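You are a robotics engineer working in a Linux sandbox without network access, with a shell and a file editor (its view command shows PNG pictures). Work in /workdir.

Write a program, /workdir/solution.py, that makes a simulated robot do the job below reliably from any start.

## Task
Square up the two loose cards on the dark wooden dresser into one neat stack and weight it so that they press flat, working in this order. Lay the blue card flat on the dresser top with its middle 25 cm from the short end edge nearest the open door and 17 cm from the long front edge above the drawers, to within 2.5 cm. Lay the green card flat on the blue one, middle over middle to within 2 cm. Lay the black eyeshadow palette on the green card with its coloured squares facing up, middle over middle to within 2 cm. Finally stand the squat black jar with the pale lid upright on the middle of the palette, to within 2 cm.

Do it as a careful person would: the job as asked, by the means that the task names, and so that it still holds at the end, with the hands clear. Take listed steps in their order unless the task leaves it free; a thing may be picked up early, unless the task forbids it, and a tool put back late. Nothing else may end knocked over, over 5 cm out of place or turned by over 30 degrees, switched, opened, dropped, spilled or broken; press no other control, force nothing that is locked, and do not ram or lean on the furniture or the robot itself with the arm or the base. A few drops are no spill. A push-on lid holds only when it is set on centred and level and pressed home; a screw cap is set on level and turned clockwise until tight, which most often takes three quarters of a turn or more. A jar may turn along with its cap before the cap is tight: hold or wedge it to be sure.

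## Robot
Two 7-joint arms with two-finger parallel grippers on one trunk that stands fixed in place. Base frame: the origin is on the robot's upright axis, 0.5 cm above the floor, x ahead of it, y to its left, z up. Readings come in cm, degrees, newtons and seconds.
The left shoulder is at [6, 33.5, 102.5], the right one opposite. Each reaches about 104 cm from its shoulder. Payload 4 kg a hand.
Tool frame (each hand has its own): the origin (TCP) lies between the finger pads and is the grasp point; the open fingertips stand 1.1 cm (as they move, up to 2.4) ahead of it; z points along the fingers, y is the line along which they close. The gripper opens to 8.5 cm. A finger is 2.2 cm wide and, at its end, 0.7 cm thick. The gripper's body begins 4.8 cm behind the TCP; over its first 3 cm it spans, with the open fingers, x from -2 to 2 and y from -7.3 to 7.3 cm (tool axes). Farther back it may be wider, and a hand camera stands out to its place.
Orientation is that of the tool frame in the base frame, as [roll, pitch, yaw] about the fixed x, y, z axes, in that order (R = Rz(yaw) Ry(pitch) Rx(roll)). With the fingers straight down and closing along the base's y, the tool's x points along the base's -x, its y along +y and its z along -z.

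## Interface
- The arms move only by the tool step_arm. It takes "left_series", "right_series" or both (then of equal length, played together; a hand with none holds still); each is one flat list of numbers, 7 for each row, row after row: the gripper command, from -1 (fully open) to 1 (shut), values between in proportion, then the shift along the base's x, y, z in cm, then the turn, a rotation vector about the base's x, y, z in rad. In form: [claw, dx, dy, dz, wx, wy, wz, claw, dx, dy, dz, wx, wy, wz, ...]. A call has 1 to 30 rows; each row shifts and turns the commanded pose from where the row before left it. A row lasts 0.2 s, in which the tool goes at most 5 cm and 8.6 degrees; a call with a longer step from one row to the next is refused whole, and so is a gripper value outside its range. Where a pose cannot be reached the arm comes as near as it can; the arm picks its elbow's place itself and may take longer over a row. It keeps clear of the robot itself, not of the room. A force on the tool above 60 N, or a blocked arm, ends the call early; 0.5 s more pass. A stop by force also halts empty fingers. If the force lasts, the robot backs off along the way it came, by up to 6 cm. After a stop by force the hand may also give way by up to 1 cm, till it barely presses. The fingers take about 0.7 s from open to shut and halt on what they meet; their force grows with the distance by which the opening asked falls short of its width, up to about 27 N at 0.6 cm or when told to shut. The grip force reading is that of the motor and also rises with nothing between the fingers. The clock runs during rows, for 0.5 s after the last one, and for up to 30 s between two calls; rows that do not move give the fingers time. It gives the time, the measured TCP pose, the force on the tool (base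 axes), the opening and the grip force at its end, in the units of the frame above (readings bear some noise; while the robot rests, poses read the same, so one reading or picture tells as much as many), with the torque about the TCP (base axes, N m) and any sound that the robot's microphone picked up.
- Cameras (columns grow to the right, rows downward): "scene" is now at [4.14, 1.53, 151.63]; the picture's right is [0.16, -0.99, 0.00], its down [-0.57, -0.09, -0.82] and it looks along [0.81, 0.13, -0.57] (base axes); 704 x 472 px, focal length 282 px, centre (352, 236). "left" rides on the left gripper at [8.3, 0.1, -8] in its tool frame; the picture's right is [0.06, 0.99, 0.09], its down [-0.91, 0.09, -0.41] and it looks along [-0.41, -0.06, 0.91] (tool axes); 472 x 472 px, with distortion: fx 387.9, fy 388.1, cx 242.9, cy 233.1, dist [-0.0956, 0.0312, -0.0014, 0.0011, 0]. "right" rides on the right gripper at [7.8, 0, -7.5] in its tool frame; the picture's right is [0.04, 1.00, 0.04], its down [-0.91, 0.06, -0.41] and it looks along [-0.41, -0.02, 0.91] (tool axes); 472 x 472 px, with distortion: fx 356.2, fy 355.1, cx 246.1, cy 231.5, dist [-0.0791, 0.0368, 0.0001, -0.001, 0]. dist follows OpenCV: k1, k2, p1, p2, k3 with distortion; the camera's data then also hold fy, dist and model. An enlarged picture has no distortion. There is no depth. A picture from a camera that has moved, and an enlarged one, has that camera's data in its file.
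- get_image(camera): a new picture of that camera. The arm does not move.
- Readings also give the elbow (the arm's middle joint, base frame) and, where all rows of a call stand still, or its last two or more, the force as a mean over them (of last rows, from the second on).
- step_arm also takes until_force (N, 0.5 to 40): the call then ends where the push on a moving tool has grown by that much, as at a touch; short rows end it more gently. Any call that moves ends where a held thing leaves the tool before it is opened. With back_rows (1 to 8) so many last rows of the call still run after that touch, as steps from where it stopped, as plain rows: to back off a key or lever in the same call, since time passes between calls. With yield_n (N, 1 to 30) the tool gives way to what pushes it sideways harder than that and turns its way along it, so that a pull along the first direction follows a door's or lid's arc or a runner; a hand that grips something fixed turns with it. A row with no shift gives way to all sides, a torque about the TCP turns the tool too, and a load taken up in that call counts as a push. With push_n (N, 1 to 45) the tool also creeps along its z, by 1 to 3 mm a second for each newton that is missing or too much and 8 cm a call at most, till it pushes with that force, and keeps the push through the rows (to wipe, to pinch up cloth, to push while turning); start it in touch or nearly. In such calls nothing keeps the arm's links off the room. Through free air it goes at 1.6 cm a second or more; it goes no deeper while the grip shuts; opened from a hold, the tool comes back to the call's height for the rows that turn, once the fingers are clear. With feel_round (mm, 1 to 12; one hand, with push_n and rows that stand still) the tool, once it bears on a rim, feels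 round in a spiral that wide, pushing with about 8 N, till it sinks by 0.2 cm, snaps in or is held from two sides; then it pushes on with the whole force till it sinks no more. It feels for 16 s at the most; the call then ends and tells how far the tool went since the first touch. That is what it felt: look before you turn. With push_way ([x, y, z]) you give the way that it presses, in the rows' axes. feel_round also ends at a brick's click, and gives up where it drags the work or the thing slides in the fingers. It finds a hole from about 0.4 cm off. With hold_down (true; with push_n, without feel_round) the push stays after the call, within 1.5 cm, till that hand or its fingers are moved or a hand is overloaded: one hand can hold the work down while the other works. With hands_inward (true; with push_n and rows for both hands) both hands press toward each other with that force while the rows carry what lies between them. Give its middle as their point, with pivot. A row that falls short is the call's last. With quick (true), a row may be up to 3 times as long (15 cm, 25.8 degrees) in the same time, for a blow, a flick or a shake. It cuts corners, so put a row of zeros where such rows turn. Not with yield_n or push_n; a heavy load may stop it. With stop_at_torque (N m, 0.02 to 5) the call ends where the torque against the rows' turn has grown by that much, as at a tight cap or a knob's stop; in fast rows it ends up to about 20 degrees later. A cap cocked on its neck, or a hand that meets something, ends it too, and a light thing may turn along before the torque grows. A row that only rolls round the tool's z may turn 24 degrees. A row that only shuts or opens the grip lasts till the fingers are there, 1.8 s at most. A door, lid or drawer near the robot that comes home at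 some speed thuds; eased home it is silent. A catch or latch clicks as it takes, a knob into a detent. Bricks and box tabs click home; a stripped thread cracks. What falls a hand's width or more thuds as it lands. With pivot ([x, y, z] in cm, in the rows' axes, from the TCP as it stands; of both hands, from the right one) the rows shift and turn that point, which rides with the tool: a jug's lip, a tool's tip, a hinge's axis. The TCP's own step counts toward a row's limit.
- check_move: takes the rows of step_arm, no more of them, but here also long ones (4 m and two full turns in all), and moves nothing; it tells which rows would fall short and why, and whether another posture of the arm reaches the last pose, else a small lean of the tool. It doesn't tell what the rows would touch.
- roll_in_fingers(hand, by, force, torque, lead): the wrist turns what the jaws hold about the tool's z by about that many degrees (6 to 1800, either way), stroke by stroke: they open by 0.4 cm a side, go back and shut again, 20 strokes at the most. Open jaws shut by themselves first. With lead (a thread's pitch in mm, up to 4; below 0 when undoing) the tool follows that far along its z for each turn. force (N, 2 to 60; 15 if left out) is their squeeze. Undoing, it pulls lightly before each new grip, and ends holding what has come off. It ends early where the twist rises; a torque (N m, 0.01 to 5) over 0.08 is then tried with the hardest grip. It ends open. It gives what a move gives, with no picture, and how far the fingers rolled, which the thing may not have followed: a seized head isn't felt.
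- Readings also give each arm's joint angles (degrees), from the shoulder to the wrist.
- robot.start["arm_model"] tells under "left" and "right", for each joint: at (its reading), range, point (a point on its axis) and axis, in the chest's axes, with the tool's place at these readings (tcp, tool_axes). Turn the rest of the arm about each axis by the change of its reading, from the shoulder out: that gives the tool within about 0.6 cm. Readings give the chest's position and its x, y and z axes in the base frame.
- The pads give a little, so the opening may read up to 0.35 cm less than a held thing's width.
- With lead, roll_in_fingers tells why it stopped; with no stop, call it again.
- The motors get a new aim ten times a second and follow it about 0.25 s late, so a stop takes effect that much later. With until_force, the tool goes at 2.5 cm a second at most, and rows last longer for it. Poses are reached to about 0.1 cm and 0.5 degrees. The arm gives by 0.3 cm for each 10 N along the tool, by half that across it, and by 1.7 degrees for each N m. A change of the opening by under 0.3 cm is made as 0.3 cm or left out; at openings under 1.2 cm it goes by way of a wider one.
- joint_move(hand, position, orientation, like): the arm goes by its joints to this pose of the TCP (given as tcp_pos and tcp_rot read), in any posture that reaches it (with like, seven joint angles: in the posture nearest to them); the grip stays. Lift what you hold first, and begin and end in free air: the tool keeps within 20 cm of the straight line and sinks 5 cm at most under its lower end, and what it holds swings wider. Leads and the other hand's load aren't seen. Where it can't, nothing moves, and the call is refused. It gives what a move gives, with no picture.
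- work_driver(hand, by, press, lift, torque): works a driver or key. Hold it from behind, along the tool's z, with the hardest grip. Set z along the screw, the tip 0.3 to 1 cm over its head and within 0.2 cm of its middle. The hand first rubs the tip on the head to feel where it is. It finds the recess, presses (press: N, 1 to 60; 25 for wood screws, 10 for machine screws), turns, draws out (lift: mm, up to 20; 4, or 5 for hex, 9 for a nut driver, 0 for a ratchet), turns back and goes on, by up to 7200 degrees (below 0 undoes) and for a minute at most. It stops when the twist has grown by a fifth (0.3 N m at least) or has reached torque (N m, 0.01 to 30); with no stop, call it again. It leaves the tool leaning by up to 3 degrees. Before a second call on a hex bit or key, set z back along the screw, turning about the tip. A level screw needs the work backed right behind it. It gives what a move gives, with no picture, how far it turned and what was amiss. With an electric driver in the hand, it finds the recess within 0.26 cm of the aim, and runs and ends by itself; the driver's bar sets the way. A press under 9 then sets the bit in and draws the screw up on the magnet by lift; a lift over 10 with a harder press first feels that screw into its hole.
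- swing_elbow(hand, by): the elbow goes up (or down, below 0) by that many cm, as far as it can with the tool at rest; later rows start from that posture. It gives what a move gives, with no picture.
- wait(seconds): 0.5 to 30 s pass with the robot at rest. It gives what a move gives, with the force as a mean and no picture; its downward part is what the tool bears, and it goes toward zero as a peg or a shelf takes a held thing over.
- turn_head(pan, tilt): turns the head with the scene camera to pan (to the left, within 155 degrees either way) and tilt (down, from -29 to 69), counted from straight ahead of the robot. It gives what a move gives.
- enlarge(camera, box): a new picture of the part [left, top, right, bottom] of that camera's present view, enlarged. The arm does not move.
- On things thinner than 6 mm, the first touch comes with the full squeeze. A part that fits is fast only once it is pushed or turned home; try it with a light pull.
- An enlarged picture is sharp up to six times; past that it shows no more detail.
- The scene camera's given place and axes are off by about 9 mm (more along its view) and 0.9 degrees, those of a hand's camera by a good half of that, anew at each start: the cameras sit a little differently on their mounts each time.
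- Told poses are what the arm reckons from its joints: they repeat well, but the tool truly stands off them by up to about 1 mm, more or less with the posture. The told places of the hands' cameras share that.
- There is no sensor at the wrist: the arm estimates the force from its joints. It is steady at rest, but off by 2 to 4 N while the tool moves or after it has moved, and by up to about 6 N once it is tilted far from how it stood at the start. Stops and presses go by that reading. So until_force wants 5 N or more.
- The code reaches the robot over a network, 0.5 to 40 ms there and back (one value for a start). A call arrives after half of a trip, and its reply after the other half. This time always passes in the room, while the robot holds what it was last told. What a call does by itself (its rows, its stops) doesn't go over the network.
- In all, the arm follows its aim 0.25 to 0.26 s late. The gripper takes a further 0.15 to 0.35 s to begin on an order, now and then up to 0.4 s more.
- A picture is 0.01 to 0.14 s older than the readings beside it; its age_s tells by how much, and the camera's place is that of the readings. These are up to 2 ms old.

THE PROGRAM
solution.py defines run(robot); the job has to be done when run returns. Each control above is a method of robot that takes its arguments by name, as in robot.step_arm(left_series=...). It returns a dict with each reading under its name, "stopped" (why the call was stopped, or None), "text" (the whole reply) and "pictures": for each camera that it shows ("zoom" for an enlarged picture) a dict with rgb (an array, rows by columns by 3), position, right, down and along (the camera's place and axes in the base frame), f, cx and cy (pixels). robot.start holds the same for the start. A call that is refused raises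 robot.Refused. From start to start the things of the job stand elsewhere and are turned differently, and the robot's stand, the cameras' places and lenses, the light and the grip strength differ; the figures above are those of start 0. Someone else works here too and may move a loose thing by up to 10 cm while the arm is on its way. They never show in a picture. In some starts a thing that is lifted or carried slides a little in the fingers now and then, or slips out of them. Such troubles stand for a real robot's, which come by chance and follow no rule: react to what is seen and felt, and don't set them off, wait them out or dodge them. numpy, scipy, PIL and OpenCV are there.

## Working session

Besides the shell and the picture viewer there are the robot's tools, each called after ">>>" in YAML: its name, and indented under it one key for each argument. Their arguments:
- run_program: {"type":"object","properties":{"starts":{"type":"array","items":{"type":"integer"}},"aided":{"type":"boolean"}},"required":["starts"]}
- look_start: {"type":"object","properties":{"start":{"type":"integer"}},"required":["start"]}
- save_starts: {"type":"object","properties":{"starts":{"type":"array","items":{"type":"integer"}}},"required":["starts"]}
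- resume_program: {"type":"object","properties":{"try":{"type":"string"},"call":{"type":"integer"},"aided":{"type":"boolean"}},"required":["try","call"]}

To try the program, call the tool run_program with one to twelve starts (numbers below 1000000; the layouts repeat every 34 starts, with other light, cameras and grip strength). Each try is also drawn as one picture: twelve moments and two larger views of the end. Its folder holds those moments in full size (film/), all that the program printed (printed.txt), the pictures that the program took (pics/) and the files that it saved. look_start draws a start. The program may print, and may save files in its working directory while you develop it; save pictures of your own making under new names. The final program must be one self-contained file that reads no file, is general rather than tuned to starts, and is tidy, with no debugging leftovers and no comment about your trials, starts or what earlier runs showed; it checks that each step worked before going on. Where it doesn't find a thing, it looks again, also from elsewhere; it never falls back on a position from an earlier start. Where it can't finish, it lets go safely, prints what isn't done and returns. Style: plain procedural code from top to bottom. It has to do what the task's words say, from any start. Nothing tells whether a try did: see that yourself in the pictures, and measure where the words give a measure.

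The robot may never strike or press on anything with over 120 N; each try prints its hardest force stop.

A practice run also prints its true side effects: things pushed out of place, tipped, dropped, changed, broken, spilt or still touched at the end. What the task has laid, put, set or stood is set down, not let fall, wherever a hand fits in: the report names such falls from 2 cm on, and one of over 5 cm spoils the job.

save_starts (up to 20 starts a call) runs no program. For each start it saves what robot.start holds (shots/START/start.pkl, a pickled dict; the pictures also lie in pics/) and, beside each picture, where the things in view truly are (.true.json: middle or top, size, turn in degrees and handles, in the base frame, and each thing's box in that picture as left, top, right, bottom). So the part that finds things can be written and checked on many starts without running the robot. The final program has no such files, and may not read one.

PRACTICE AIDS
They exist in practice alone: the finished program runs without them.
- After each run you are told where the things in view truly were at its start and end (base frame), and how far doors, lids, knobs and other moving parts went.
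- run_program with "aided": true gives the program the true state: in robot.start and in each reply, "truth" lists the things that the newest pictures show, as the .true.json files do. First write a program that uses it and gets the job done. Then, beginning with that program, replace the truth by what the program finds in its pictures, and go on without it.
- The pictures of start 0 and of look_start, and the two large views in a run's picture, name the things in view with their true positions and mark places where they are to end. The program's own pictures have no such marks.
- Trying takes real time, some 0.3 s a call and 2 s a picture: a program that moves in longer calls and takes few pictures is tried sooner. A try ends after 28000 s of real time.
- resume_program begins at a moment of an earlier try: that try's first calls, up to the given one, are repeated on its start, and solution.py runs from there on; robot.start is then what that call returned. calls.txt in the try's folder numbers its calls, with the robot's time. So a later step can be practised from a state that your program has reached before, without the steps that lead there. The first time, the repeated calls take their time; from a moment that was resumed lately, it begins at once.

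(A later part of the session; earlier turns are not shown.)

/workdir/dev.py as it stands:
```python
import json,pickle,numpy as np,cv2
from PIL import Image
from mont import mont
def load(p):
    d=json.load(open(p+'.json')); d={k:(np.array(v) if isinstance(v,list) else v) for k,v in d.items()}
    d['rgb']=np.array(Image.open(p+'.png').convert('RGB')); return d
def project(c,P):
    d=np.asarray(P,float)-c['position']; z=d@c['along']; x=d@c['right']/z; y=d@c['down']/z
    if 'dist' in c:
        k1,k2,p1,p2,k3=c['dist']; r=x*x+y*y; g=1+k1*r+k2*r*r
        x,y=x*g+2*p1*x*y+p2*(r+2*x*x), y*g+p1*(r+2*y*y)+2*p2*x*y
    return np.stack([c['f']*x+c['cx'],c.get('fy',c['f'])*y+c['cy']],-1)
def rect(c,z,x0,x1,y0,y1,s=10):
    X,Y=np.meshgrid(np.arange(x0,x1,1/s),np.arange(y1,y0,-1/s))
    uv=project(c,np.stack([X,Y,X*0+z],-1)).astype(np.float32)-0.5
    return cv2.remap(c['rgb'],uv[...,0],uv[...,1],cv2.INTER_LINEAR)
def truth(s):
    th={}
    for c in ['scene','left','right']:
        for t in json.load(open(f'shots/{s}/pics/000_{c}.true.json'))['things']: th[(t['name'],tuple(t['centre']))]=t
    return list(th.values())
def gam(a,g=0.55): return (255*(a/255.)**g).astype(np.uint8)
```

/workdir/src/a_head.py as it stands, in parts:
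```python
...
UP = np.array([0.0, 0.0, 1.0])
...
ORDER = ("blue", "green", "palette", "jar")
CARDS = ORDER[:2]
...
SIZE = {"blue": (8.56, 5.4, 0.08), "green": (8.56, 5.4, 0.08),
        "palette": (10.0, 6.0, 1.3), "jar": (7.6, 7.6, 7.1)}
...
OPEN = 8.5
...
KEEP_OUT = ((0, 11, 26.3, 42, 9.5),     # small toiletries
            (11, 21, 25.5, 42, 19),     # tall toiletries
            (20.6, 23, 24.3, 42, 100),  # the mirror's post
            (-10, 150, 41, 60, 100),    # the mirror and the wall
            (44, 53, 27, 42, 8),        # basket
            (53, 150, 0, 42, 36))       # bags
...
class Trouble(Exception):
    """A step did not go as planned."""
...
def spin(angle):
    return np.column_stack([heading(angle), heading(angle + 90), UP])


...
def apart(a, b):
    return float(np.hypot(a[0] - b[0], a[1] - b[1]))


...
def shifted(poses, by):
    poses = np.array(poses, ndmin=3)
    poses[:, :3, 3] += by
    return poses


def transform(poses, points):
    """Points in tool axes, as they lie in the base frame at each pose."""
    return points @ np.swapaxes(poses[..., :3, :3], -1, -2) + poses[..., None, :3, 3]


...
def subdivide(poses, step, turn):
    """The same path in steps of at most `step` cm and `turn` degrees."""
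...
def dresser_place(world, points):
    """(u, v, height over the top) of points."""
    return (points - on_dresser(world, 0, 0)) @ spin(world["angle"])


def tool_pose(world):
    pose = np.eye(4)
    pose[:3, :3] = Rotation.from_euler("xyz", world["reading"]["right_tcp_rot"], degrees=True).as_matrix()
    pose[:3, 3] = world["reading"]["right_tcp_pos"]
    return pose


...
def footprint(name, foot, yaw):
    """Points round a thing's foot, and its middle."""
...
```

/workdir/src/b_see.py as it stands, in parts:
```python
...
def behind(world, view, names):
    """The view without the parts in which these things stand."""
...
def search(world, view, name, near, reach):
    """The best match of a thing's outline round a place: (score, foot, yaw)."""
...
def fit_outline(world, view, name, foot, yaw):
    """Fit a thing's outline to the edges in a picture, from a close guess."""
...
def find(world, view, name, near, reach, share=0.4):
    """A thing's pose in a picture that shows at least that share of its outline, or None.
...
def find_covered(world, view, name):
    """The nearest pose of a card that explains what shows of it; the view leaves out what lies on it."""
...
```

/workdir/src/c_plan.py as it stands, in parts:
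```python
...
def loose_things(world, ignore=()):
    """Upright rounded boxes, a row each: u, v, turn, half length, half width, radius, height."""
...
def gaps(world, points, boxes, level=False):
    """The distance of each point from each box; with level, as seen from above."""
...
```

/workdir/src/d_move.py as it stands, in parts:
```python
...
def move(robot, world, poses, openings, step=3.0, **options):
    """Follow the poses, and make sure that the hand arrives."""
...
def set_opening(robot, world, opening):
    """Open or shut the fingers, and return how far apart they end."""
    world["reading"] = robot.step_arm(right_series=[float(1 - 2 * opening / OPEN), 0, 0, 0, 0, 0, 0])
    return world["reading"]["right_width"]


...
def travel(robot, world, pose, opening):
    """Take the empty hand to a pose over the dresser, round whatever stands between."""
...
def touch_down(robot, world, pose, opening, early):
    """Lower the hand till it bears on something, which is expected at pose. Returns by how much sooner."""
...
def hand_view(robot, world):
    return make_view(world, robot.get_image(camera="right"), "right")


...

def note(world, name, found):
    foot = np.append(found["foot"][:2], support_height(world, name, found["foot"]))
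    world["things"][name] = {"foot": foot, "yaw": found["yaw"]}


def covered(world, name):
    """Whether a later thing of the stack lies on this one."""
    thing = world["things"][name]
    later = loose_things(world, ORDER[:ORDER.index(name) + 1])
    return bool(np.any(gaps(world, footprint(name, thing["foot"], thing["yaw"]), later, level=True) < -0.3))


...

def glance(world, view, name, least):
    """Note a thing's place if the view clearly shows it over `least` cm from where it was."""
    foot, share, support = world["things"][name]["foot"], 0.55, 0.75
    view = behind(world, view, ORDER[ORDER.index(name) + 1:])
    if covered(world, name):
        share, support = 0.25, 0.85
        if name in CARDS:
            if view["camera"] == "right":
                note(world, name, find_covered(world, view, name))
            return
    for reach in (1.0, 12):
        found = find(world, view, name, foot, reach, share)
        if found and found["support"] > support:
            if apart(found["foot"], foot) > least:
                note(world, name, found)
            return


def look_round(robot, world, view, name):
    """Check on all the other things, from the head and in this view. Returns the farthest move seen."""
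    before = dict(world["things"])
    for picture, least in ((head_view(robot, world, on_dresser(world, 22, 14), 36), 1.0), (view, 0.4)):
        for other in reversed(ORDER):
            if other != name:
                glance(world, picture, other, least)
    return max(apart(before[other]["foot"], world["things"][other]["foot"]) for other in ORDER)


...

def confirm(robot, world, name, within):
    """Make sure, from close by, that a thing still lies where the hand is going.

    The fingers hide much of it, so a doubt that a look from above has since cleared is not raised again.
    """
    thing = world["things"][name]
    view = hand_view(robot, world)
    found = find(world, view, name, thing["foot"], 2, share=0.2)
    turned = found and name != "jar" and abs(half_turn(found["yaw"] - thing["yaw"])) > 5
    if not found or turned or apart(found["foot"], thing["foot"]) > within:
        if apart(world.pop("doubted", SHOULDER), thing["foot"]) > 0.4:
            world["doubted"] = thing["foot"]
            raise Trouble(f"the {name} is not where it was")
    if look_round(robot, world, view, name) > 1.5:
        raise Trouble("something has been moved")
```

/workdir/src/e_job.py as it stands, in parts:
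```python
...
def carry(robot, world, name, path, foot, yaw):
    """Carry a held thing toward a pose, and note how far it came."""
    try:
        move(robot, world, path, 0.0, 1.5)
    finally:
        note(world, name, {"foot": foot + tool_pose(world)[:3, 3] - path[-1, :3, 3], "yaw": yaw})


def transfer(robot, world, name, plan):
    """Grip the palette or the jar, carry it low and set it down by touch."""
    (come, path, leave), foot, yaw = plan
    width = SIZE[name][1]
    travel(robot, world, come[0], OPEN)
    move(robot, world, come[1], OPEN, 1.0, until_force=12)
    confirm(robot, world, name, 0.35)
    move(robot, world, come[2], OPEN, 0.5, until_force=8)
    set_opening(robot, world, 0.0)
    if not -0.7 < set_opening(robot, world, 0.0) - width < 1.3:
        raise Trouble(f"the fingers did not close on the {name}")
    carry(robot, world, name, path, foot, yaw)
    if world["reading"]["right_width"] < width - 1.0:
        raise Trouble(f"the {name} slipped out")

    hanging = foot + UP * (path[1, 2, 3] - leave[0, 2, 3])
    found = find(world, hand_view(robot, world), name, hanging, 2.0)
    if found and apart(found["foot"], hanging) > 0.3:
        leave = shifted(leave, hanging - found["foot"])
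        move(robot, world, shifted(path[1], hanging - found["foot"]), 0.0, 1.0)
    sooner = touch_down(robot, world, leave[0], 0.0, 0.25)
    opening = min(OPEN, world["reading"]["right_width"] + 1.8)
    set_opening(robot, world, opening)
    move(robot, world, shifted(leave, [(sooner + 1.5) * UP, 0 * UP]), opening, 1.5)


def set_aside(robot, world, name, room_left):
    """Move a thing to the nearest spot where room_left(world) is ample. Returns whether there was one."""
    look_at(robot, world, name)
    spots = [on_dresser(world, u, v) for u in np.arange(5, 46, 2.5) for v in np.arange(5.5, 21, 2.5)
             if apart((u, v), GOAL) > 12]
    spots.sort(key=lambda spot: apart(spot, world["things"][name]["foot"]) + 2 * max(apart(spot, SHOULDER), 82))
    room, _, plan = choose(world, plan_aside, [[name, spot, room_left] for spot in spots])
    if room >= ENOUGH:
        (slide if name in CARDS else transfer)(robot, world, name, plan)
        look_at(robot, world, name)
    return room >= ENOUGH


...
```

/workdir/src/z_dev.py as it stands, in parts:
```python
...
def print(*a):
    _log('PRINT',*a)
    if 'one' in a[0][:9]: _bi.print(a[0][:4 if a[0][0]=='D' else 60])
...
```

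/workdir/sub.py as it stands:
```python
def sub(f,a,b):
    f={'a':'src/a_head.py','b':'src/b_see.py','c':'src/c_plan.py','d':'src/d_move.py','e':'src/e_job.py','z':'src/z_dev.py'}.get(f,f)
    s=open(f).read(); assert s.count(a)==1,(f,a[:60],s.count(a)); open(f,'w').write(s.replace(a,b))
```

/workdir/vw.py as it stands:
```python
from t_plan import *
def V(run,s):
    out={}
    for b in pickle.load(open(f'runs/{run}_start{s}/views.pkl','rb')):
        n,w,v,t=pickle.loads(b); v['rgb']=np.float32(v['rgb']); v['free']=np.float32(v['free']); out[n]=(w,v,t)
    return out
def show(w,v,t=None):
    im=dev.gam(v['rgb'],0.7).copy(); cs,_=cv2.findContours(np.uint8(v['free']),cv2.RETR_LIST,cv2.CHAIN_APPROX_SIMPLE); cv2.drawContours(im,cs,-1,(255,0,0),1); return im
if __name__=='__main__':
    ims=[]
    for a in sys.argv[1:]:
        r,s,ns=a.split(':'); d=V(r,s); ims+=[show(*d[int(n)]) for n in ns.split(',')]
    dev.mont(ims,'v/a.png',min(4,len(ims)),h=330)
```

View /workdir/v/a.png

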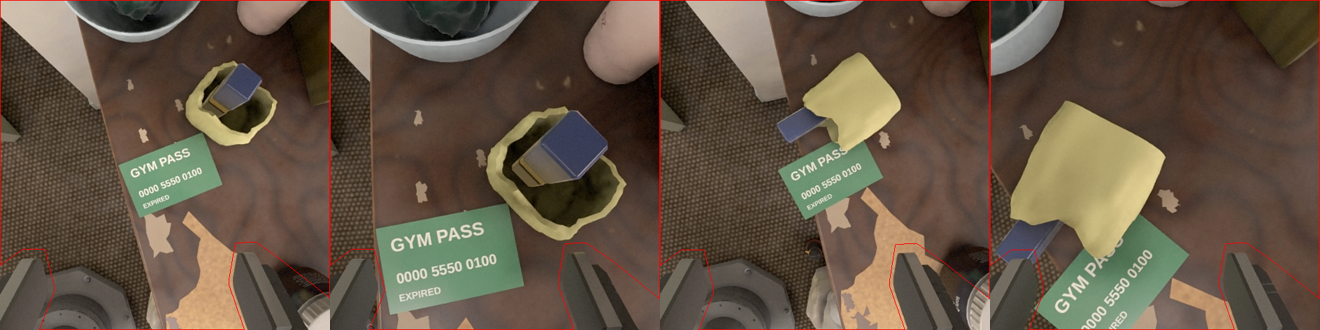

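```bash
cd /workdir && sed -n 1,25p t_plan.py | cut -c1-220; cat > t_clut.py <<'E'
from vw import *
import json,collections
L=collections.defaultdict(dict)
def add(s,ts):
    d={t['name']:t for t in ts}
    dr=d.get('dresser top left drawer'); 
    if not dr: return
    ang=None
    for k in d:
        if 'paper' in k: ang=d[k]['yaw']+90
    if ang is None: return
    ang=(ang+180)%360-180
    for k,t in d.items():
        p=(np.array(t['centre'])-dr['centre'])@spin(ang)+[33.05,12.68,-15.9]
        if -5<p[0]<70 and -5<p[1]<45 and p[2]>-1: L[k][s%34]=(*p.round(1),round((t['yaw']-ang+180)%360-180),t['size'])
for f in glob.glob('shots/*'):
    ts=[]
    for g in glob.glob(f+'/**/*.true.json',recursive=True):
        d=json.load(open(g)); ts+=d if isinstance(d,list) else d['things']
    add(int(f.split('/')[1]),[t for t in ts if 'centre' in t and 'yaw' in t])
for f in glob.glob('runs/01[0-9]_start*/views.pkl'):
    ts=[]
    for b in pickle.load(open(f,'rb'))[:10]: ts+=pickle.loads(b)[3] or []
    add(int(f.split('start')[1].split('/')[0]),[t for t in ts if 'centre' in t and 'yaw' in t])
pickle.dump(dict(L),open('clutter.pkl','wb'))
for k,v in L.items():
    A=np.array([x[:4] for x in v.values()]); print(k,len(v),list(v.values())[0][4],'min',A.min(0),'max',A.max(0))
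for k in('lipstick pouch','body lotion tube'): print(k,{s:(float(x[0]),float(x[1])) for s,x in sorted(L[k].items())})
E
python3 t_clut.py
```

```text
import pickle,time,glob,sys,json,os
exec(''.join(open(f).read() for f in sorted(glob.glob('src/[a-e]_*.py'))))
import dev
def W(s):
    fs=[f for f in glob.glob('runs/*_start*/views.pkl') if int(f.split('start')[1].split('/')[0].split('_')[0])%34==s]
    if s==0: w=dict(top=77.5,angle=0.,corner=(58.9,-8.3))
    elif os.path.exists(f'v/W{s}.pkl'): w=pickle.load(open(f'v/W{s}.pkl','rb'))
    elif fs:
        w=pickle.loads(pickle.load(open(fs[0],'rb'))[-1])[1]; pickle.dump(w,open(f'v/W{s}.pkl','wb'))
    else: w=pickle.load(open(f'v/008_start{s}.pkl','rb'))[0]
    T=[t for t in dev.truth(s) if t['name'] in('expired card','eyeshadow palette','body butter jar')]
    w['things']={n:dict(foot=np.array([*t['centre'][:2],w['top']]),yaw=t['yaw']+(90 if n in CARDS else 0)) for n,t in zip(ORDER,T)}
    w['eye']=np.array([8,0,-7.8]); w['gaze']=np.array([-.41,0,.91]); return w
def C(w,b,o):
    t=time.time(); r=choose(w,b,o); print('',b.__name__[5:8],round(r[0],2),*[x for x in r[1] if type(x) in(int,tuple,float)],'%.0fs'%(time.time()-t) if time.time()-t>2 else '',end=';'); return r[2]
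def draw(w,paths=(),s=8):
    im=np.full((int(52*s),int(66*s),3),255,np.uint8)
    P=lambda p:np.int32((dresser_place(w,np.array(p))[...,:2]*[1,-1]+[10,44])*s)
    cv2.polylines(im,[P([on_dresser(w,*q) for q in((60,0),(0,0),(0,42))])],False,(90,50,0),1)
    for u0,u1,v0,v1,h in KEEP_OUT: cv2.polylines(im,[P([on_dresser(w,*q) for q in((u0,v0),(u1,v0),(u1,v1),(u0,v1))])],True,(170,170,170),1)
    for n,c in zip(ORDER,((0,0,255),(0,160,0),(0,0,0),(200,120,0))):
        if n in w['things']: t=w['things'][n]; cv2.polylines(im,[cv2.convexHull(P(footprint(n,t['foot'],t['yaw'])))],True,c,2)
    g=on_dresser(w,*GOAL); cv2.circle(im,tuple(map(int,P(g))),3,(255,0,0),-1); cv2.line(im,tuple(map(int,P(g))),tuple(map(int,P(g-8*heading(bearing(g))))),(255,0,0),1)
    for p in paths: cv2.polylines(im,[P(p)],False,(255,0,255),1)
    return im
lipstick pouch {}
body lotion tube {}
```

```bash
cd /workdir && python3 - <<'E'
from vw import *
ts={}
for b in pickle.load(open('runs/019_start16/views.pkl','rb'))[:10]:
    for t in pickle.loads(b)[3] or []: ts[t['name']]=t
w=V('019',16)[50][0]; print(w['angle'])
for k,t in ts.items():
    if 'centre' in t: print(k,dresser_place(w,np.array(t['centre'])).round(1),t.get('size'),t.get('yaw'))
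E
```

```text
-50.55
expired card [ 4.7 21.6  0.1] [5.4, 0.1, 8.6] -135.0
eyeshadow palette [32.4 14.5  0.7] [10.0, 6.0, 1.3] -138.0
body butter jar [14.1  5.7  3.4] [7.6, 7.6, 6.8] -145.0
lid [14.1  5.7  6.5] [7.3, 7.2, 1.4] -145.0
lipstick [10.3 27.1  4.7] [1.9, 1.9, 8.5] -100.0
lipstick pouch [10.6 26.3  2.9] [5.8, 4.6, 5.8] -100.0
body lotion tube [17.5 35.3  9.3] [9.2, 5.0, 18.5] -167.0
shower cap [ 5.5 38.7  4.7] [7.2, 7.1, 8.5] -134.0
hair tint bowl [ 5.7 38.9  2.8] [12.2, 11.9, 5.6] -134.0
dresser top left drawer [ 33.1  12.9 -15.9] None None
```

```bash
cd /workdir && python3 lg.py 019 19 111 180 | grep -v enlarge | sed -E 's/exp\[[^]]*\] [-0-9/]* (exp)/\1/; s/ bod.*//; s/ : the force.*//; s/.until_force./u/' | cut -c1-110 | awk '!/^#[0-9]+ [0-9.]+ [0-9]+ \[.*w 8\.[45]/'
```

```text
#111 get_image exp[86.7 -11.7 78.4] -66/90 eye[89.8 -23.2 78.9] -136/0
 find right palette r13 ok score 0.94 [ 89.74 -23.28 78.22] 44.1 sup 1.00 seen 1.00 sc 0.991 
 choose plan_transfer 1.25 ['palette' [86.7 -11.7 78.4] 24.2 0 0 33 2.0 0.4] 
#115 get_image exp[86.7 -11.7 78.4] -66/90 eye[94.1 -32.0 78.9] -136/0
 find right palette r2 NONE score 0.17 
PRINT At the palette: the palette is not where it was.
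#119 get_image exp[86.7 -11.7 78.4] -66/90 eye[94.1 -32.0 78.9] -136/0
 find right palette r13 ok score 0.95 [ 93.96 -32. 78.22] 44.3 sup 1.00 seen 1.00 sc 0.990 
#121 get_image exp[86.7 -11.7 78.4] -66/90 eye[94.1 -32.0 78.9] -136/0
 find right palette r13 ok score 0.96 [ 93.99 -32.13 78.22] 44.2 sup 1.00 seen 1.00 sc 0.993 
 choose plan_transfer 1.00 ['palette' [86.7 -11.7 78.4] 24.2 -25 -25 36 0.0 0.4] 
#125 get_image exp[86.7 -11.7 78.4] -66/90 eye[94.1 -32.0 78.9] -136/0
 find right palette r2 ok score 0.94 [ 93.96 -32.03 78.22] 44.2 sup 1.00 seen 0.99 sc 0.987 
#128 231.8 1 [93.9 -32.24 81.21] F [2.5 0.0 4.1] w 6.47 39.2 
#129 232.5 1 [93.9 -32.24 81.21] F [2.4 0.0 4.1] w 6.47 38.1 
#130 233.7 16 [92.99 -30.06 82.08] F [2.7 0.3 -1.2] w 0.93 2.0 3 : the held thing left the tool; the commanded
PRINT At the palette: 3 : the held thing left the tool; the commanded pose is now the measured one.
#131 235.0 1 [93.0 -30.09 82.12] F [3.0 0.7 -0.6] w 2.87 0.1 
#132 236.3 4 [89.9 -30.25 92.19] F [3.7 -0.6 -1.7] w 2.87 0.0 
#134 get_image exp[86.7 -11.7 78.4] -66/90 eye[94.0 -31.0 78.9] -146/0
 find right palette r13 ok score 0.95 [ 93.95 -30.98 78.22] 33.7 sup 1.00 seen 1.00 sc 0.990 
 choose plan_transfer 1.17 ['palette' [86.7 -11.7 78.4] 24.2 0 0 39 2.0 0.4] 
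#138 get_image exp[86.7 -11.7 78.4] -66/90 eye[94.0 -31.0 78.9] -146/0
 find right palette r2 ok score 0.96 [ 93.92 -30.99 78.22] 33.7 sup 1.00 seen 1.00 sc 0.987 
#141 250.0 1 [92.04 -32.35 80.63] F [2.7 0.0 -2.0] w 6.0 38.8 
#142 250.7 1 [92.04 -32.34 80.63] F [2.7 0.0 -1.9] w 6.0 38.5 
#143 254.5 16 [84.58 -12.65 82.63] F [2.7 0.0 -0.5] w 6.0 38.2 
#144 get_image exp[86.7 -11.7 78.4] -66/90 eye[86.7 -11.6 80.9] -156/0
 find right palette r2 ok score 0.90 [ 86.64 -11.69 80.18] 24.1 sup 1.00 seen 0.95 sc 0.989 
#145 258.9 24 [u] [84.61 -12.57 80.84] F [3.1 0.0 0.0] w 6.0 38.6 18
 touch_down 0.01 
#146 260.2 1 [84.6 -12.57 80.83] F [2.7 0.3 -1.0] w 7.8 0.0 
#147 262.5 9 [81.56 -14.03 90.79] F [3.5 -0.6 -0.6] w 7.8 0.0 
#149 get_image exp[86.8 -11.7 78.4] -66/90 eye[86.8 -11.6 79.1] -156/0
 find right palette r13 ok score 0.97 [ 86.7 -11.72 78.38] 24.0 sup 1.00 seen 1.00 sc 0.993 
#152 get_image exp[86.8 -11.7 78.4] -66/90 eye[86.8 -11.6 79.1] -156/0
 find right jar r13 ok score 0.99 [ 71.03 -11.6 78.22] 0.0 sup 1.00 seen 1.00 sc 0.993 
 choose plan_transfer 1.60 ['jar' [86.7 -11.7 79.7] 24.0 0 0 28 0.0 1.0] 
#156 get_image exp[86.8 -11.7 78.4] -66/90 eye[86.8 -11.6 79.1] -156/0
 find right jar r2 ok score 0.98 [ 71. -11.58 78.22] 0.0 sup 0.97 seen 1.00 sc 0.988 
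#159 276.6 1 [70.99 -11.54 82.41] F [2.0 0.4 -1.6] w 7.31 39.0 
#160 277.3 1 [70.99 -11.53 82.41] F [1.4 0.0 -1.6] w 7.31 38.5 
#161 281.4 14 [86.73 -11.74 85.72] F [2.2 -0.5 0.5] w 7.16 37.9 
#162 get_image exp[94.6 -12.2 78.4] -74/90 eye[96.2 -12.1 79.1] -175/0
 find right jar r2 NONE score 0.54 [ 87.67 -10.82 81.52] -0.0 sup 0.61 seen 0.38 sc 0.977 
#163 283.2 24 [u] [86.76 -11.75 85.62] F [2.4 0.6 1.5] w 7.16 37.4 7
#164 284.7 24 [u] [86.72 -11.76 85.61] F [1.9 0.2 2.3] w 7.16 37.1 5
#165 286.4 24 [u] [86.71 -11.76 85.6] F [2.2 1.0 1.6] w 7.16 37.7 6
 touch_down 1.75 
#169 get_image exp[95.0 -12.1 78.4] -75/90 eye[96.5 -12.0 79.1] -176/0
 find right jar r13 ok score 0.92 [ 86.35 -11.45 79.68] -0.0 sup 1.00 seen 1.00 sc 0.925 
 find right palette r12 ok score 0.81 [ 96.38 -12.07 78.38] 4.3 sup 1.00 seen 1.00 sc 0.989 
#172 get_image exp[95.0 -12.1 78.4] -75/90 eye[96.5 -12.0 79.1] -176/0
 find right palette r13 ok score 0.84 [ 96.46 -12.12 78.22] 4.2 sup 1.00 seen 1.00 sc 0.996 
 find scene jar r12 ok score 0.94 [ 84.26 -11.21 79.68] -0.0 sup 1.00 seen 1.00 sc 0.978 
#175 get_image exp[95.0 -12.1 78.4] -75/90 eye[96.5 -12.0 79.1] -176/0
 find right palette r13 ok score 0.92 [ 96.44 -12.11 78.22] 4.2 sup 1.00 seen 1.00 sc 0.996 
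 find scene jar r12 ok score 0.95 [ 85.9 -11.43 78.38] -0.0 sup 1.00 seen 1.00 sc 1.002 
 choose <lambda> -0.62 ['green' [86.5 -11.8 78.2] 24.2 0.0 0.0] 
 choose <lambda> 0.79 ['green' [86.5 -11.8 78.2] 24.2 0.0 0.0] 
#178 get_image exp[95.0 -12.1 78.4] -75/90 eye[96.5 -12.0 79.1] -176/0
 find right jar r13 ok score 0.98 [ 86.3 -11.46 78.38] -0.0 sup 1.00 seen 1.00 sc 0.982 
 choose plan_transfer 1.41 ['jar' [78.1 -2.4 78.2] -0.0 0 0 28 0.0 1.0] 
 choose plan_aside 1.09 ['jar' [78.1 -2.4 78.2]] 
```

```bash
cd /workdir && python3 vw.py 019:19:156,162,169 && grep -E "^#(156|162|169) " runs/019_start19/log.txt | sed -E 's/exp.*bod/bod/'; for s in 17 18 20 21 23 34; do grep -B2 "find right jar r2" runs/019_start$s/log.txt | tail -3 | sed -E 's/exp.*bod/bod/; s/ q .*//; s/step_arm.* F/F/' | tr '\n' ' ' | cut -c1-200; echo; done
```

```text
#156 get_image bod[71.1, -11.5, 81.7] -116/0
#162 get_image bod[87.5, -11.2, 82.6] -120/22
#169 get_image bod[86.4, -11.4, 81.7] -132/0
#145 F [-1.9, -0.3, -1.1] w 7.32 78.3 #146 get_image bod[80.8, -17.7, 83.8] -154/1     find right jar r2 NONE score 0.40  (0.0s) 

#162 F [-2.8, 0.2, -3.2] w 7.35 35.1 #163 get_image bod[85.9, -9.7, 84.0] -120/0     find right jar r2 NONE score 0.43 [86.04 -7.4  80.68] 0.0 sup 0.22 seen 0.60 sc 1.015 (0.0s) 

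#196 F [0.5, -0.1, -2.7] w 7.36 66.6 #197 get_image bod[85.9, -18.0, 85.1] -153/0     find right jar r2 NONE score 0.36  (0.0s) 

#125 F [0.2, -1.0, -4.8] w 7.47 92.2 #126 get_image bod[84.2, -14.2, 84.4] -145/0     find right jar r2 NONE score 0.39  (0.0s) 

#111 F [-0.3, -0.2, -1.4] w 7.31 76.3 #112 get_image bod[81.9, -3.7, 84.9] -114/0     find right jar r2 NONE score 0.34  (0.0s) 

#134 F [0.7, -1.0, -3.7] w 7.4 53.0 #135 get_image bod[83.6, 9.0, 84.1] -79/0     find right jar r2 NONE score 0.51 [83.62  8.97 80.68] 0.0 sup 1.00 seen 0.32 sc 1.002 (0.0s) 
```

View /workdir/v/a.png

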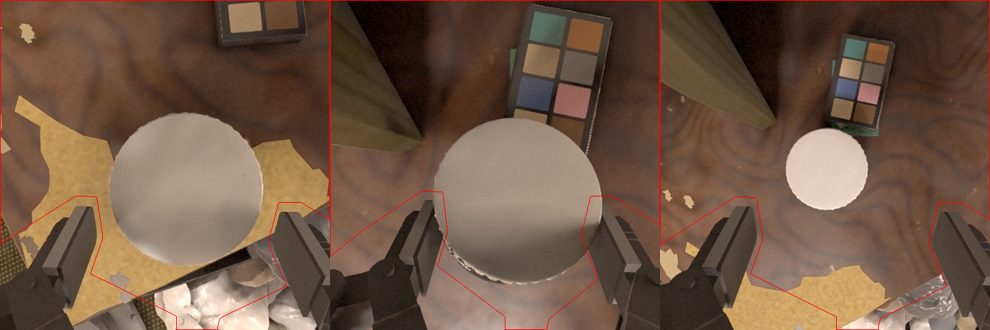

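```bash
cd /workdir
python3 vw.py 019:17:146 019:18:163 019:23:112 019:34:135
```

```text
(no output)
```

View /workdir/v/a.png

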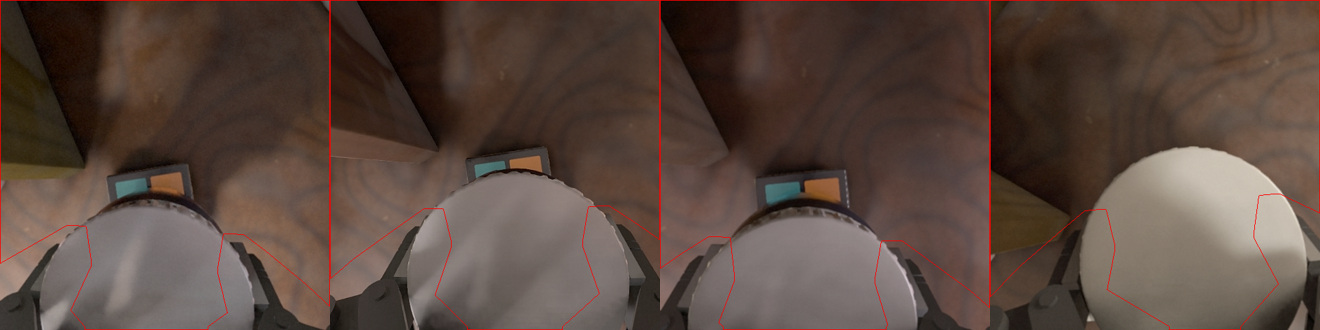

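```bash
cd /workdir && cat > t_hand.py <<'E'
from vw import *
from multiprocessing import Pool
def one(f):
    run,s=f.split('/')[1].split('_start'); out=[]
    for n,(w,v,t) in V(run,s).items():
        r=w['reading']
        if v['camera']!='right' or r['right_grasp_force']<10 or r['right_width']<5 or not t: continue
        name='jar' if r['right_width']>7.05 else 'palette'
        x=[x for x in t if name in x['name']]
        if not x: continue
        foot=np.array(x[0]['centre'])-UP*{'jar':3.4,'palette':.65}[name]
        if x[0]['tilt']>10: foot[2]=w['top']+3.3
        if name=='jar': v=dict(v,free=np.ones_like(v['free']))
        sc,ft,yaw=search(w,v,name,foot,1.5); g=fit_outline(w,v,name,ft,yaw)
        out.append((name,run,s,round(sc,2),round(g['support'],2),round(g['seen'],2),round(g['colour'],2),round(g['scale'],3),round(apart(g['foot'],foot),2),x[0]['tilt']))
    return out
R=sum(Pool(8).map(one,[f for r in sys.argv[1:] for f in glob.glob(f'runs/{r}_start*/views.pkl')]),[])
for name in('jar','palette'):
    r=[x for x in R if x[0]==name]; A=np.array([x[3:] for x in r]); print(name,len(r),np.percentile(A,[10,50,90],axis=0).T.round(2).tolist())
    for x in sorted(r,key=lambda x:x[3]-5*abs(x[7]-1))[:5]: print('  ',*x[1:])
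E
python3 t_hand.py 013 016 018 019
```

```text
jar 25 [[0.64, 0.79, 0.84], [0.69, 0.84, 0.91], [0.55, 0.65, 0.74], [0.94, 1.0, 1.0], [0.98, 1.0, 1.04], [0.03, 0.08, 0.18], [0.0, 0.0, 1.0]]
   019 34 0.0 0.0 0.0 0.0 1.0 0.0 0
   018 35 0.55 0.73 0.73 0.94 1.048 0.31 0
   019 19 0.62 0.36 0.75 0.62 1.037 0.31 22
   013 2 0.68 0.77 0.8 1.0 1.036 0.13 1
   019 21 0.71 0.79 0.65 0.97 0.973 0.1 0
palette 26 [[0.72, 0.82, 0.88], [0.92, 0.99, 1.0], [0.84, 0.95, 0.98], [1.0, 1.0, 1.0], [0.98, 0.99, 1.0], [0.02, 0.09, 0.14], [0.0, 1.0, 2.0]]
   018 45 0.65 0.8 0.86 1.0 0.986 0.19 0
   019 21 0.71 0.82 0.89 1.0 0.978 0.1 0
   019 17 0.69 0.93 0.81 1.0 1.006 0.06 0
   019 17 0.73 0.9 0.8 1.0 1.013 0.12 1
   016 49 0.82 0.96 0.96 1.0 0.975 0.03 2
```

```bash
cd /workdir && cat > /tmp/a.py <<'E'
import sys; sys.path.insert(0,'/workdir')
from sub import sub
def between(f,a,b,new):
    s=open(f).read(); i=s.index(a); j=s.index(b,i); open(f,'w').write(s[:i]+new+s[j:])
between('src/d_move.py','def glance','def look_round','''def glance(world, view, name, least):
    """Note a thing's place if the view clearly shows it over `least` cm from where it was.

    What lay under it is taken to have gone along, till that is seen in its turn.
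    """
    foot, index = world["things"][name]["foot"], ORDER.index(name)
    view = behind(world, view, ORDER[index + 1:])
    share, support = (0.25, 0.85) if name == "palette" and covered(world, name) else (0.55, 0.75)
    for reach in (1.0, 12):
        found = find(world, view, name, foot, reach, share)
        if found and found["support"] > support:
            if apart(found["foot"], foot) > least:
                for other in ORDER[:index + 1]:
                    if apart(world["things"][other]["foot"], foot) < 2:
                        note(world, other, found)
            return
    if name in CARDS and covered(world, name) and view["camera"] == "right":
        note(world, name, find_covered(world, view, name))


''')
sub('d','''                note(world, name, found)
    raise Trouble(f"the {name} is not in sight")''','''                note(world, name, found)
    if name != "jar":  # it may be hidden under the next thing
        note(world, name, world["things"][ORDER[ORDER.index(name) + 1]])
    raise Trouble(f"the {name} is not in sight")''')
sub('d','''def confirm(robot''','''def in_hand(robot, world, name, grasp):
    """Find a held thing, whose foot should be at `grasp` in tool axes; "off" tells how far it is from there."""
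    view = hand_view(robot, world)
    if name == "jar":  # its lid is in front of the fingers
        view["free"][:] = 1
    foot = transform(tool_pose(world), grasp)[0]
    found = find(world, view, name, foot, 2.0)
    return found and dict(found, off=found["foot"] - foot)


def confirm(robot''')
between('src/e_job.py','def transfer','def set_aside','''def transfer(robot, world, name, plan):
    """Grip the palette or the jar, carry it low with an eye on how it hangs, and set it down by touch."""
    (come, path, leave), foot, yaw = plan
    width, grasp = SIZE[name][1], transform(np.linalg.inv(leave[0]), foot)
    travel(robot, world, come[0], OPEN)
    move(robot, world, come[1], OPEN, 1.0, until_force=12)
    confirm(robot, world, name, 0.35)
    move(robot, world, come[2], OPEN, 0.5, until_force=8)
    set_opening(robot, world, 0.0)
    if not -0.7 < set_opening(robot, world, 0.0) - width < 1.3:
        raise Trouble(f"the fingers did not close on the {name}")
    gripped = in_hand(robot, world, name, grasp)

    stops, free_spot = subdivide(path, 4.0, 90.0)[-4:], path[:1]
    for k, leg in enumerate([np.array([path[0], stops[0]]), *stops[1:, None]], 1):
        over = transform(leg[-1], grasp)[0]
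        carry(robot, world, name, leg, over, yaw)
        if world["reading"]["right_width"] < width - 1.0:
            raise Trouble(f"the {name} slipped out")
        found = in_hand(robot, world, name, grasp)
        if gaps(world, footprint(name, over, yaw), loose_things(world, [name]), level=True).min() > 0.5:
            free_spot = leg[-1:]
        if k < len(stops) and gripped and (not found or found["scale"] < 0.93 * gripped["scale"]):
            carry(robot, world, name, shifted(free_spot, UP), transform(free_spot[0], grasp)[0], yaw)
            raise Trouble(f"the {name} slid in the fingers")

    if found and np.linalg.norm(found["off"]) > 0.35:
        leave = shifted(leave, -found["off"])
        move(robot, world, shifted(path[1], -found["off"]), 0.0, 1.0)
    sooner = touch_down(robot, world, leave[0], 0.0, 0.25)
    opening = min(OPEN, world["reading"]["right_width"] + 1.8)
    set_opening(robot, world, opening)
    move(robot, world, shifted(leave, [(sooner + 1.5) * UP, 0 * UP]), opening, 1.5)


''')
E
python3 /tmp/a.py; cat >> sub.py <<'E'
def between(f,a,b,new):
    f={'a':'src/a_head.py','b':'src/b_see.py','c':'src/c_plan.py','d':'src/d_move.py','e':'src/e_job.py','z':'src/z_dev.py'}.get(f,f)
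    s=open(f).read(); i=s.index(a); j=s.index(b,i); open(f,'w').write(s[:i]+new+s[j:])
E
./build.sh
```

```text
(no output)
```

>>> run_program:
  starts: [24,25,26,27,28,29,30,31,32,33]
  aided: true

```text
start 24: the program ran to its end; ended at 301 s after 155 calls; force stops 0; side effects: none; picture: runs/020_start24/film.png
truly, at the start (base frame, cm): expired card middle [70.7, 4.2, 77.5], turned -125.0 degrees; expired card middle [74.6, 10.2, 77.5], turned -128.0 degrees; eyeshadow palette middle [91.1, -12.8, 78.1], turned -125.0 degrees; body butter jar middle [71.6, -8.6, 80.9], turned -137.0 degrees; lid middle [71.6, -8.6, 83.9], turned -137.0 degrees; lipstick middle [80.2, 14.8, 82.1], turned -87.0 degrees; lipstick pouch middle [80.1, 14.0, 80.4], turned -87.0 degrees; shower cap middle [87.2, 22.6, 82.1], turned -130.0 degrees; hair tint bowl middle [87.5, 22.7, 80.3], turned -130.0 degrees
truly, at the end (base frame, cm): expired card middle [87.5, -6.1, 77.5], turned -36.0 degrees; expired card middle [87.3, -6.4, 77.6], turned -35.0 degrees; eyeshadow palette middle [87.3, -6.3, 78.3], turned -125.0 degrees; body butter jar middle [87.3, -6.5, 82.4], turned -142.0 degrees
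truly, parts that move: dresser top left drawer slides from 0 (shut) to 306 (open) mm: 0 at the start, 0 to 0 on the way, 0 at the end; dresser middle left drawer slides from 0 (shut) to 306 (open) mm: 0 at the start, 0 to 0 on the way, 0 at the end
Done
goal [86.9 -7.  77.5]

start 25: the program ran to its end; ended at 293 s after 174 calls; force stops 0; side effects: none; picture: runs/020_start25/film.png
truly, at the start (base frame, cm): expired card middle [66.8, 7.3, 77.4], turned -129.0 degrees; expired card middle [70.9, 12.8, 77.4], turned -129.0 degrees; eyeshadow palette middle [84.7, -11.1, 78.0], turned -134.0 degrees; body butter jar middle [67.5, -4.4, 80.8], turned -129.0 degrees; lid middle [67.5, -4.4, 83.8], turned -129.0 degrees; lipstick middle [78.2, 17.0, 82.0], turned -124.0 degrees; lipstick pouch middle [77.5, 16.5, 80.3], turned -124.0 degrees
truly, at the end (base frame, cm): expired card middle [84.2, -4.2, 77.4], turned -60.0 degrees; expired card middle [84.1, -4.0, 77.5], turned -61.0 degrees; eyeshadow palette middle [84.1, -3.9, 78.2], turned -150.0 degrees; body butter jar middle [84.2, -4.0, 82.3], turned -134.0 degrees
truly, parts that move: dresser top left drawer slides from 0 (shut) to 306 (open) mm: 0 at the start, 0 to 0 on the way, 0 at the end; dresser middle left drawer slides from 0 (shut) to 306 (open) mm: 0 at the start, 0 to 0 on the way, 0 at the end
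Done
goal [83.5 -4.4 77.4]

start 26: the program ran to its end; ended at 268 s after 163 calls; force stops 0; side effects: none; picture: runs/020_start26/film.png
truly, at the start (base frame, cm): expired card middle [71.0, 4.6, 77.3], turned -129.0 degrees; expired card middle [75.5, 9.1, 77.3], turned -131.0 degrees; eyeshadow palette middle [84.3, -17.5, 77.9], turned -131.0 degrees; body butter jar middle [71.1, -9.1, 80.6], turned -136.0 degrees; lid middle [71.1, -9.1, 83.7], turned -136.0 degrees
truly, at the end (base frame, cm): expired card middle [87.3, -7.5, 77.3], turned -93.0 degrees; expired card middle [86.7, -7.4, 77.4], turned -94.0 degrees; eyeshadow palette middle [86.7, -7.3, 78.1], turned 176.0 degrees; body butter jar middle [86.8, -7.3, 82.1], turned -139.0 degrees
truly, parts that move: dresser top left drawer slides from 0 (shut) to 306 (open) mm: 0 at the start, 0 to 0 on the way, 0 at the end; dresser middle left drawer slides from 0 (shut) to 306 (open) mm: 0 at the start, 0 to 0 on the way, 0 at the end
Done
goal [87.  -7.4 77.2]

start 27: the program ran to its end; ended at 376 s after 210 calls; force stops 0; side effects: none; picture: runs/020_start27/film.png
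truly, at the start (base frame, cm): expired card middle [63.1, 0.4, 77.4], turned -135.0 degrees; expired card middle [69.6, 4.6, 77.4], turned -139.0 degrees; eyeshadow palette middle [82.7, -19.0, 78.0], turned -134.0 degrees; body butter jar middle [64.3, -12.4, 80.7], turned -123.0 degrees; lid middle [64.3, -12.4, 83.8], turned -123.0 degrees; lipstick middle [79.1, 7.0, 82.0], turned -105.0 degrees; lipstick pouch middle [78.8, 6.2, 80.2], turned -105.0 degrees
truly, at the end (base frame, cm): expired card middle [79.9, -12.0, 77.4], turned -47.0 degrees; expired card middle [79.9, -12.1, 77.5], turned -46.0 degrees; eyeshadow palette middle [80.0, -12.1, 78.2], turned -136.0 degrees; body butter jar middle [80.0, -12.1, 82.2], turned -126.0 degrees
truly, parts that move: dresser top left drawer slides from 0 (shut) to 306 (open) mm: 0 at the start, 0 to 0 on the way, 0 at the end; dresser middle left drawer slides from 0 (shut) to 306 (open) mm: 0 at the start, 0 to 0 on the way, 0 at the end
Done
goal [ 79.8 -12.2  77.3]

start 28: the program ran to its end; ended at 337 s after 190 calls; force stops 0; side effects: none; picture: runs/020_start28/film.png
truly, at the start (base frame, cm): expired card middle [71.7, 2.8, 79.0], turned -132.0 degrees; expired card middle [77.7, 8.1, 79.0], turned -129.0 degrees; eyeshadow palette middle [90.5, -15.6, 79.6], turned -135.0 degrees; body butter jar middle [73.1, -8.2, 82.3], turned -153.0 degrees; lid middle [73.1, -8.2, 85.4], turned -153.0 degrees; lipstick middle [86.3, 10.6, 83.6], turned -121.0 degrees; lipstick pouch middle [85.7, 10.0, 81.8], turned -121.0 degrees; shower cap middle [90.8, 20.8, 83.6], turned -133.0 degrees; body lotion tube middle [91.3, 5.1, 88.2], turned -97.0 degrees; hair tint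 bowl middle [91.1, 20.8, 81.7], turned -133.0 degrees
truly, at the end (base frame, cm): expired card middle [89.5, -8.9, 79.0], turned -64.0 degrees; expired card middle [89.4, -8.9, 79.1], turned -64.0 degrees; eyeshadow palette middle [89.3, -8.8, 79.8], turned -154.0 degrees; body butter jar middle [89.4, -8.8, 83.8], turned -157.0 degrees
truly, parts that move: dresser top left drawer slides from 0 (shut) to 306 (open) mm: 0 at the start, 0 to 0 on the way, 0 at the end; dresser middle left drawer slides from 0 (shut) to 306 (open) mm: 0 at the start, 0 to 0 on the way, 0 at the end
Done
goal [88.8 -8.9 78.9]

start 29: the program ran to its end; ended at 263 s after 147 calls; force stops 0; side effects: none; picture: runs/020_start29/film.png
truly, at the start (base frame, cm): expired card middle [68.1, -4.7, 77.4], turned -145.0 degrees; expired card middle [75.1, 0.6, 77.4], turned -141.0 degrees; eyeshadow palette middle [74.9, -27.1, 78.0], turned -144.0 degrees; body butter jar middle [65.3, -14.2, 80.7], turned -149.0 degrees; lid middle [65.3, -14.2, 83.8], turned -149.0 degrees; lipstick middle [82.1, 3.6, 82.0], turned -161.0 degrees; lipstick pouch middle [81.3, 3.6, 80.2], turned -161.0 degrees; shower cap middle [89.7, 9.7, 82.0], turned -127.0 degrees; body lotion tube middle [88.3, -2.9, 86.6], turned -167.0 degrees; hair tint bowl middle [90.0, 9.8, 80.1], turned -127.0 degrees
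truly, at the end (base frame, cm): expired card middle [83.0, -17.1, 77.4], turned -78.0 degrees; expired card middle [82.5, -17.2, 77.5], turned -78.0 degrees; eyeshadow palette middle [82.5, -17.1, 78.2], turned -168.0 degrees; body butter jar middle [82.6, -17.1, 82.2], turned -154.0 degrees
truly, parts that move: dresser top left drawer slides from 0 (shut) to 306 (open) mm: 0 at the start, 0 to 0 on the way, 0 at the end; dresser middle left drawer slides from 0 (shut) to 306 (open) mm: 0 at the start, 0 to 0 on the way, 0 at the end
Done
goal [ 82.6 -17.4  77.4]

start 30: the program ran to its end; ended at 246 s after 134 calls; force stops 0; side effects: none; picture: runs/020_start30/film.png
truly, at the start (base frame, cm): expired card middle [67.2, 3.1, 77.1], turned -137.0 degrees; expired card middle [73.4, 7.7, 77.1], turned -133.0 degrees; eyeshadow palette middle [85.5, -22.1, 77.7], turned -127.0 degrees; body butter jar middle [66.8, -10.5, 80.5], turned -131.0 degrees; lid middle [66.8, -10.5, 83.5], turned -131.0 degrees; lipstick middle [78.5, 12.9, 81.7], turned -131.0 degrees; lipstick pouch middle [77.8, 12.5, 80.0], turned -131.0 degrees
truly, at the end (base frame, cm): expired card middle [82.8, -9.9, 77.1], turned -63.0 degrees; expired card middle [82.8, -9.9, 77.2], turned -63.0 degrees; eyeshadow palette middle [82.8, -9.9, 77.9], turned -154.0 degrees; body butter jar middle [83.0, -9.9, 82.0], turned -135.0 degrees
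truly, parts that move: dresser top left drawer slides from 0 (shut) to 306 (open) mm: 0 at the start, 0 to 0 on the way, 0 at the end; dresser middle left drawer slides from 0 (shut) to 306 (open) mm: 0 at the start, 0 to 0 on the way, 0 at the end
Done
goal [ 83.  -10.1  77.1]

start 31: the program ran to its end; ended at 1069 s after 600 calls; force stops 0; side effects: none; picture: runs/020_start31/film.png
truly, at the start (base frame, cm): expired card middle [69.5, 1.7, 78.9], turned -135.0 degrees; expired card middle [74.3, 5.8, 78.9], turned -139.0 degrees; eyeshadow palette middle [83.9, -19.6, 79.5], turned -132.0 degrees; body butter jar middle [68.5, -11.4, 82.3], turned -150.0 degrees; lid middle [68.5, -11.4, 85.3], turned -150.0 degrees
truly, at the end (base frame, cm): expired card middle [85.7, -11.0, 78.9], turned -71.0 degrees; expired card middle [84.2, -11.5, 79.0], turned -76.0 degrees; eyeshadow palette middle [88.1, -25.1, 79.5], turned -159.0 degrees; body butter jar middle [72.5, -15.8, 82.3], turned -152.0 degrees; lid middle [72.5, -15.8, 85.3], turned -152.0 degrees
truly, parts that move: dresser top left drawer slides from 0 (shut) to 306 (open) mm: 0 at the start, 0 to 0 on the way, 0 at the end; dresser middle left drawer slides from 0 (shut) to 306 (open) mm: 0 at the start, 0 to 0 on the way, 0 at the end
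Not done: blue, green, palette, jar not in place.
goal [ 84.2 -11.5  78.9]

start 32: the program ran to its end; ended at 288 s after 171 calls; force stops 0; side effects: none; picture: runs/020_start32/film.png
truly, at the start (base frame, cm): expired card middle [68.2, -7.5, 78.4], turned -138.0 degrees; expired card middle [73.1, -0.8, 78.4], turned -141.0 degrees; eyeshadow palette middle [84.6, -24.4, 79.0], turned -138.0 degrees; body butter jar middle [64.5, -18.6, 81.7], turned -137.0 degrees; lid middle [64.5, -18.6, 84.8], turned -137.0 degrees; lipstick middle [80.0, 3.6, 83.0], turned -128.0 degrees; lipstick pouch middle [79.3, 3.1, 81.2], turned -128.0 degrees; shower cap middle [86.8, 9.0, 83.0], turned -138.0 degrees; hair tint bowl middle [87.1, 9.0, 81.1], turned -138.0 degrees; body lotion tube middle [89.8, -3.8, 87.6], turned -149.0 degrees
truly, at the end (base frame, cm): expired card middle [82.5, -20.0, 78.4], turned 137.0 degrees; expired card middle [82.3, -20.3, 78.5], turned -43.0 degrees; eyeshadow palette middle [82.3, -20.4, 79.2], turned -132.0 degrees; body butter jar middle [82.3, -20.3, 83.2], turned -142.0 degrees; lid middle [82.3, -20.3, 86.3], turned -142.0 degrees
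truly, parts that move: dresser top left drawer slides from 0 (shut) to 306 (open) mm: 0 at the start, 0 to 0 on the way, 0 at the end; dresser middle left drawer slides from 0 (shut) to 306 (open) mm: 0 at the start, 0 to 0 on the way, 0 at the end
Done
goal [ 82.3 -20.2  78.4]

start 33: the program ran to its end; ended at 397 s after 221 calls; force stops 0; side effects: none; picture: runs/020_start33/film.png
truly, at the start (base frame, cm): expired card middle [67.8, 1.3, 79.0], turned -137.0 degrees; expired card middle [72.1, 6.0, 79.0], turned -131.0 degrees; eyeshadow palette middle [85.3, -23.2, 79.6], turned -129.0 degrees; body butter jar middle [67.4, -10.7, 82.3], turned -125.0 degrees; lid middle [67.4, -10.7, 85.4], turned -125.0 degrees; lipstick middle [80.7, 7.5, 83.6], turned -159.0 degrees; lipstick pouch middle [79.9, 7.4, 81.8], turned -159.0 degrees; shower cap middle [85.2, 18.0, 83.6], turned -133.0 degrees; hair tint bowl middle [85.5, 18.0, 81.7], turned -133.0 degrees; body lotion tube middle [88.6, 6.0, 88.2], turned -134.0 degrees
truly, at the end (base frame, cm): expired card middle [83.6, -11.6, 79.0], turned -70.0 degrees; expired card middle [83.8, -11.5, 79.1], turned -70.0 degrees; eyeshadow palette middle [83.7, -11.4, 79.8], turned -160.0 degrees; body butter jar middle [83.8, -11.5, 83.8], turned -126.0 degrees
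truly, parts that move: dresser top left drawer slides from 0 (shut) to 306 (open) mm: 0 at the start, 0 to 0 on the way, 0 at the end; dresser middle left drawer slides from 0 (shut) to 306 (open) mm: 0 at the start, 0 to 0 on the way, 0 at the end
Done
goal [ 83.7 -11.6  79. ]
```

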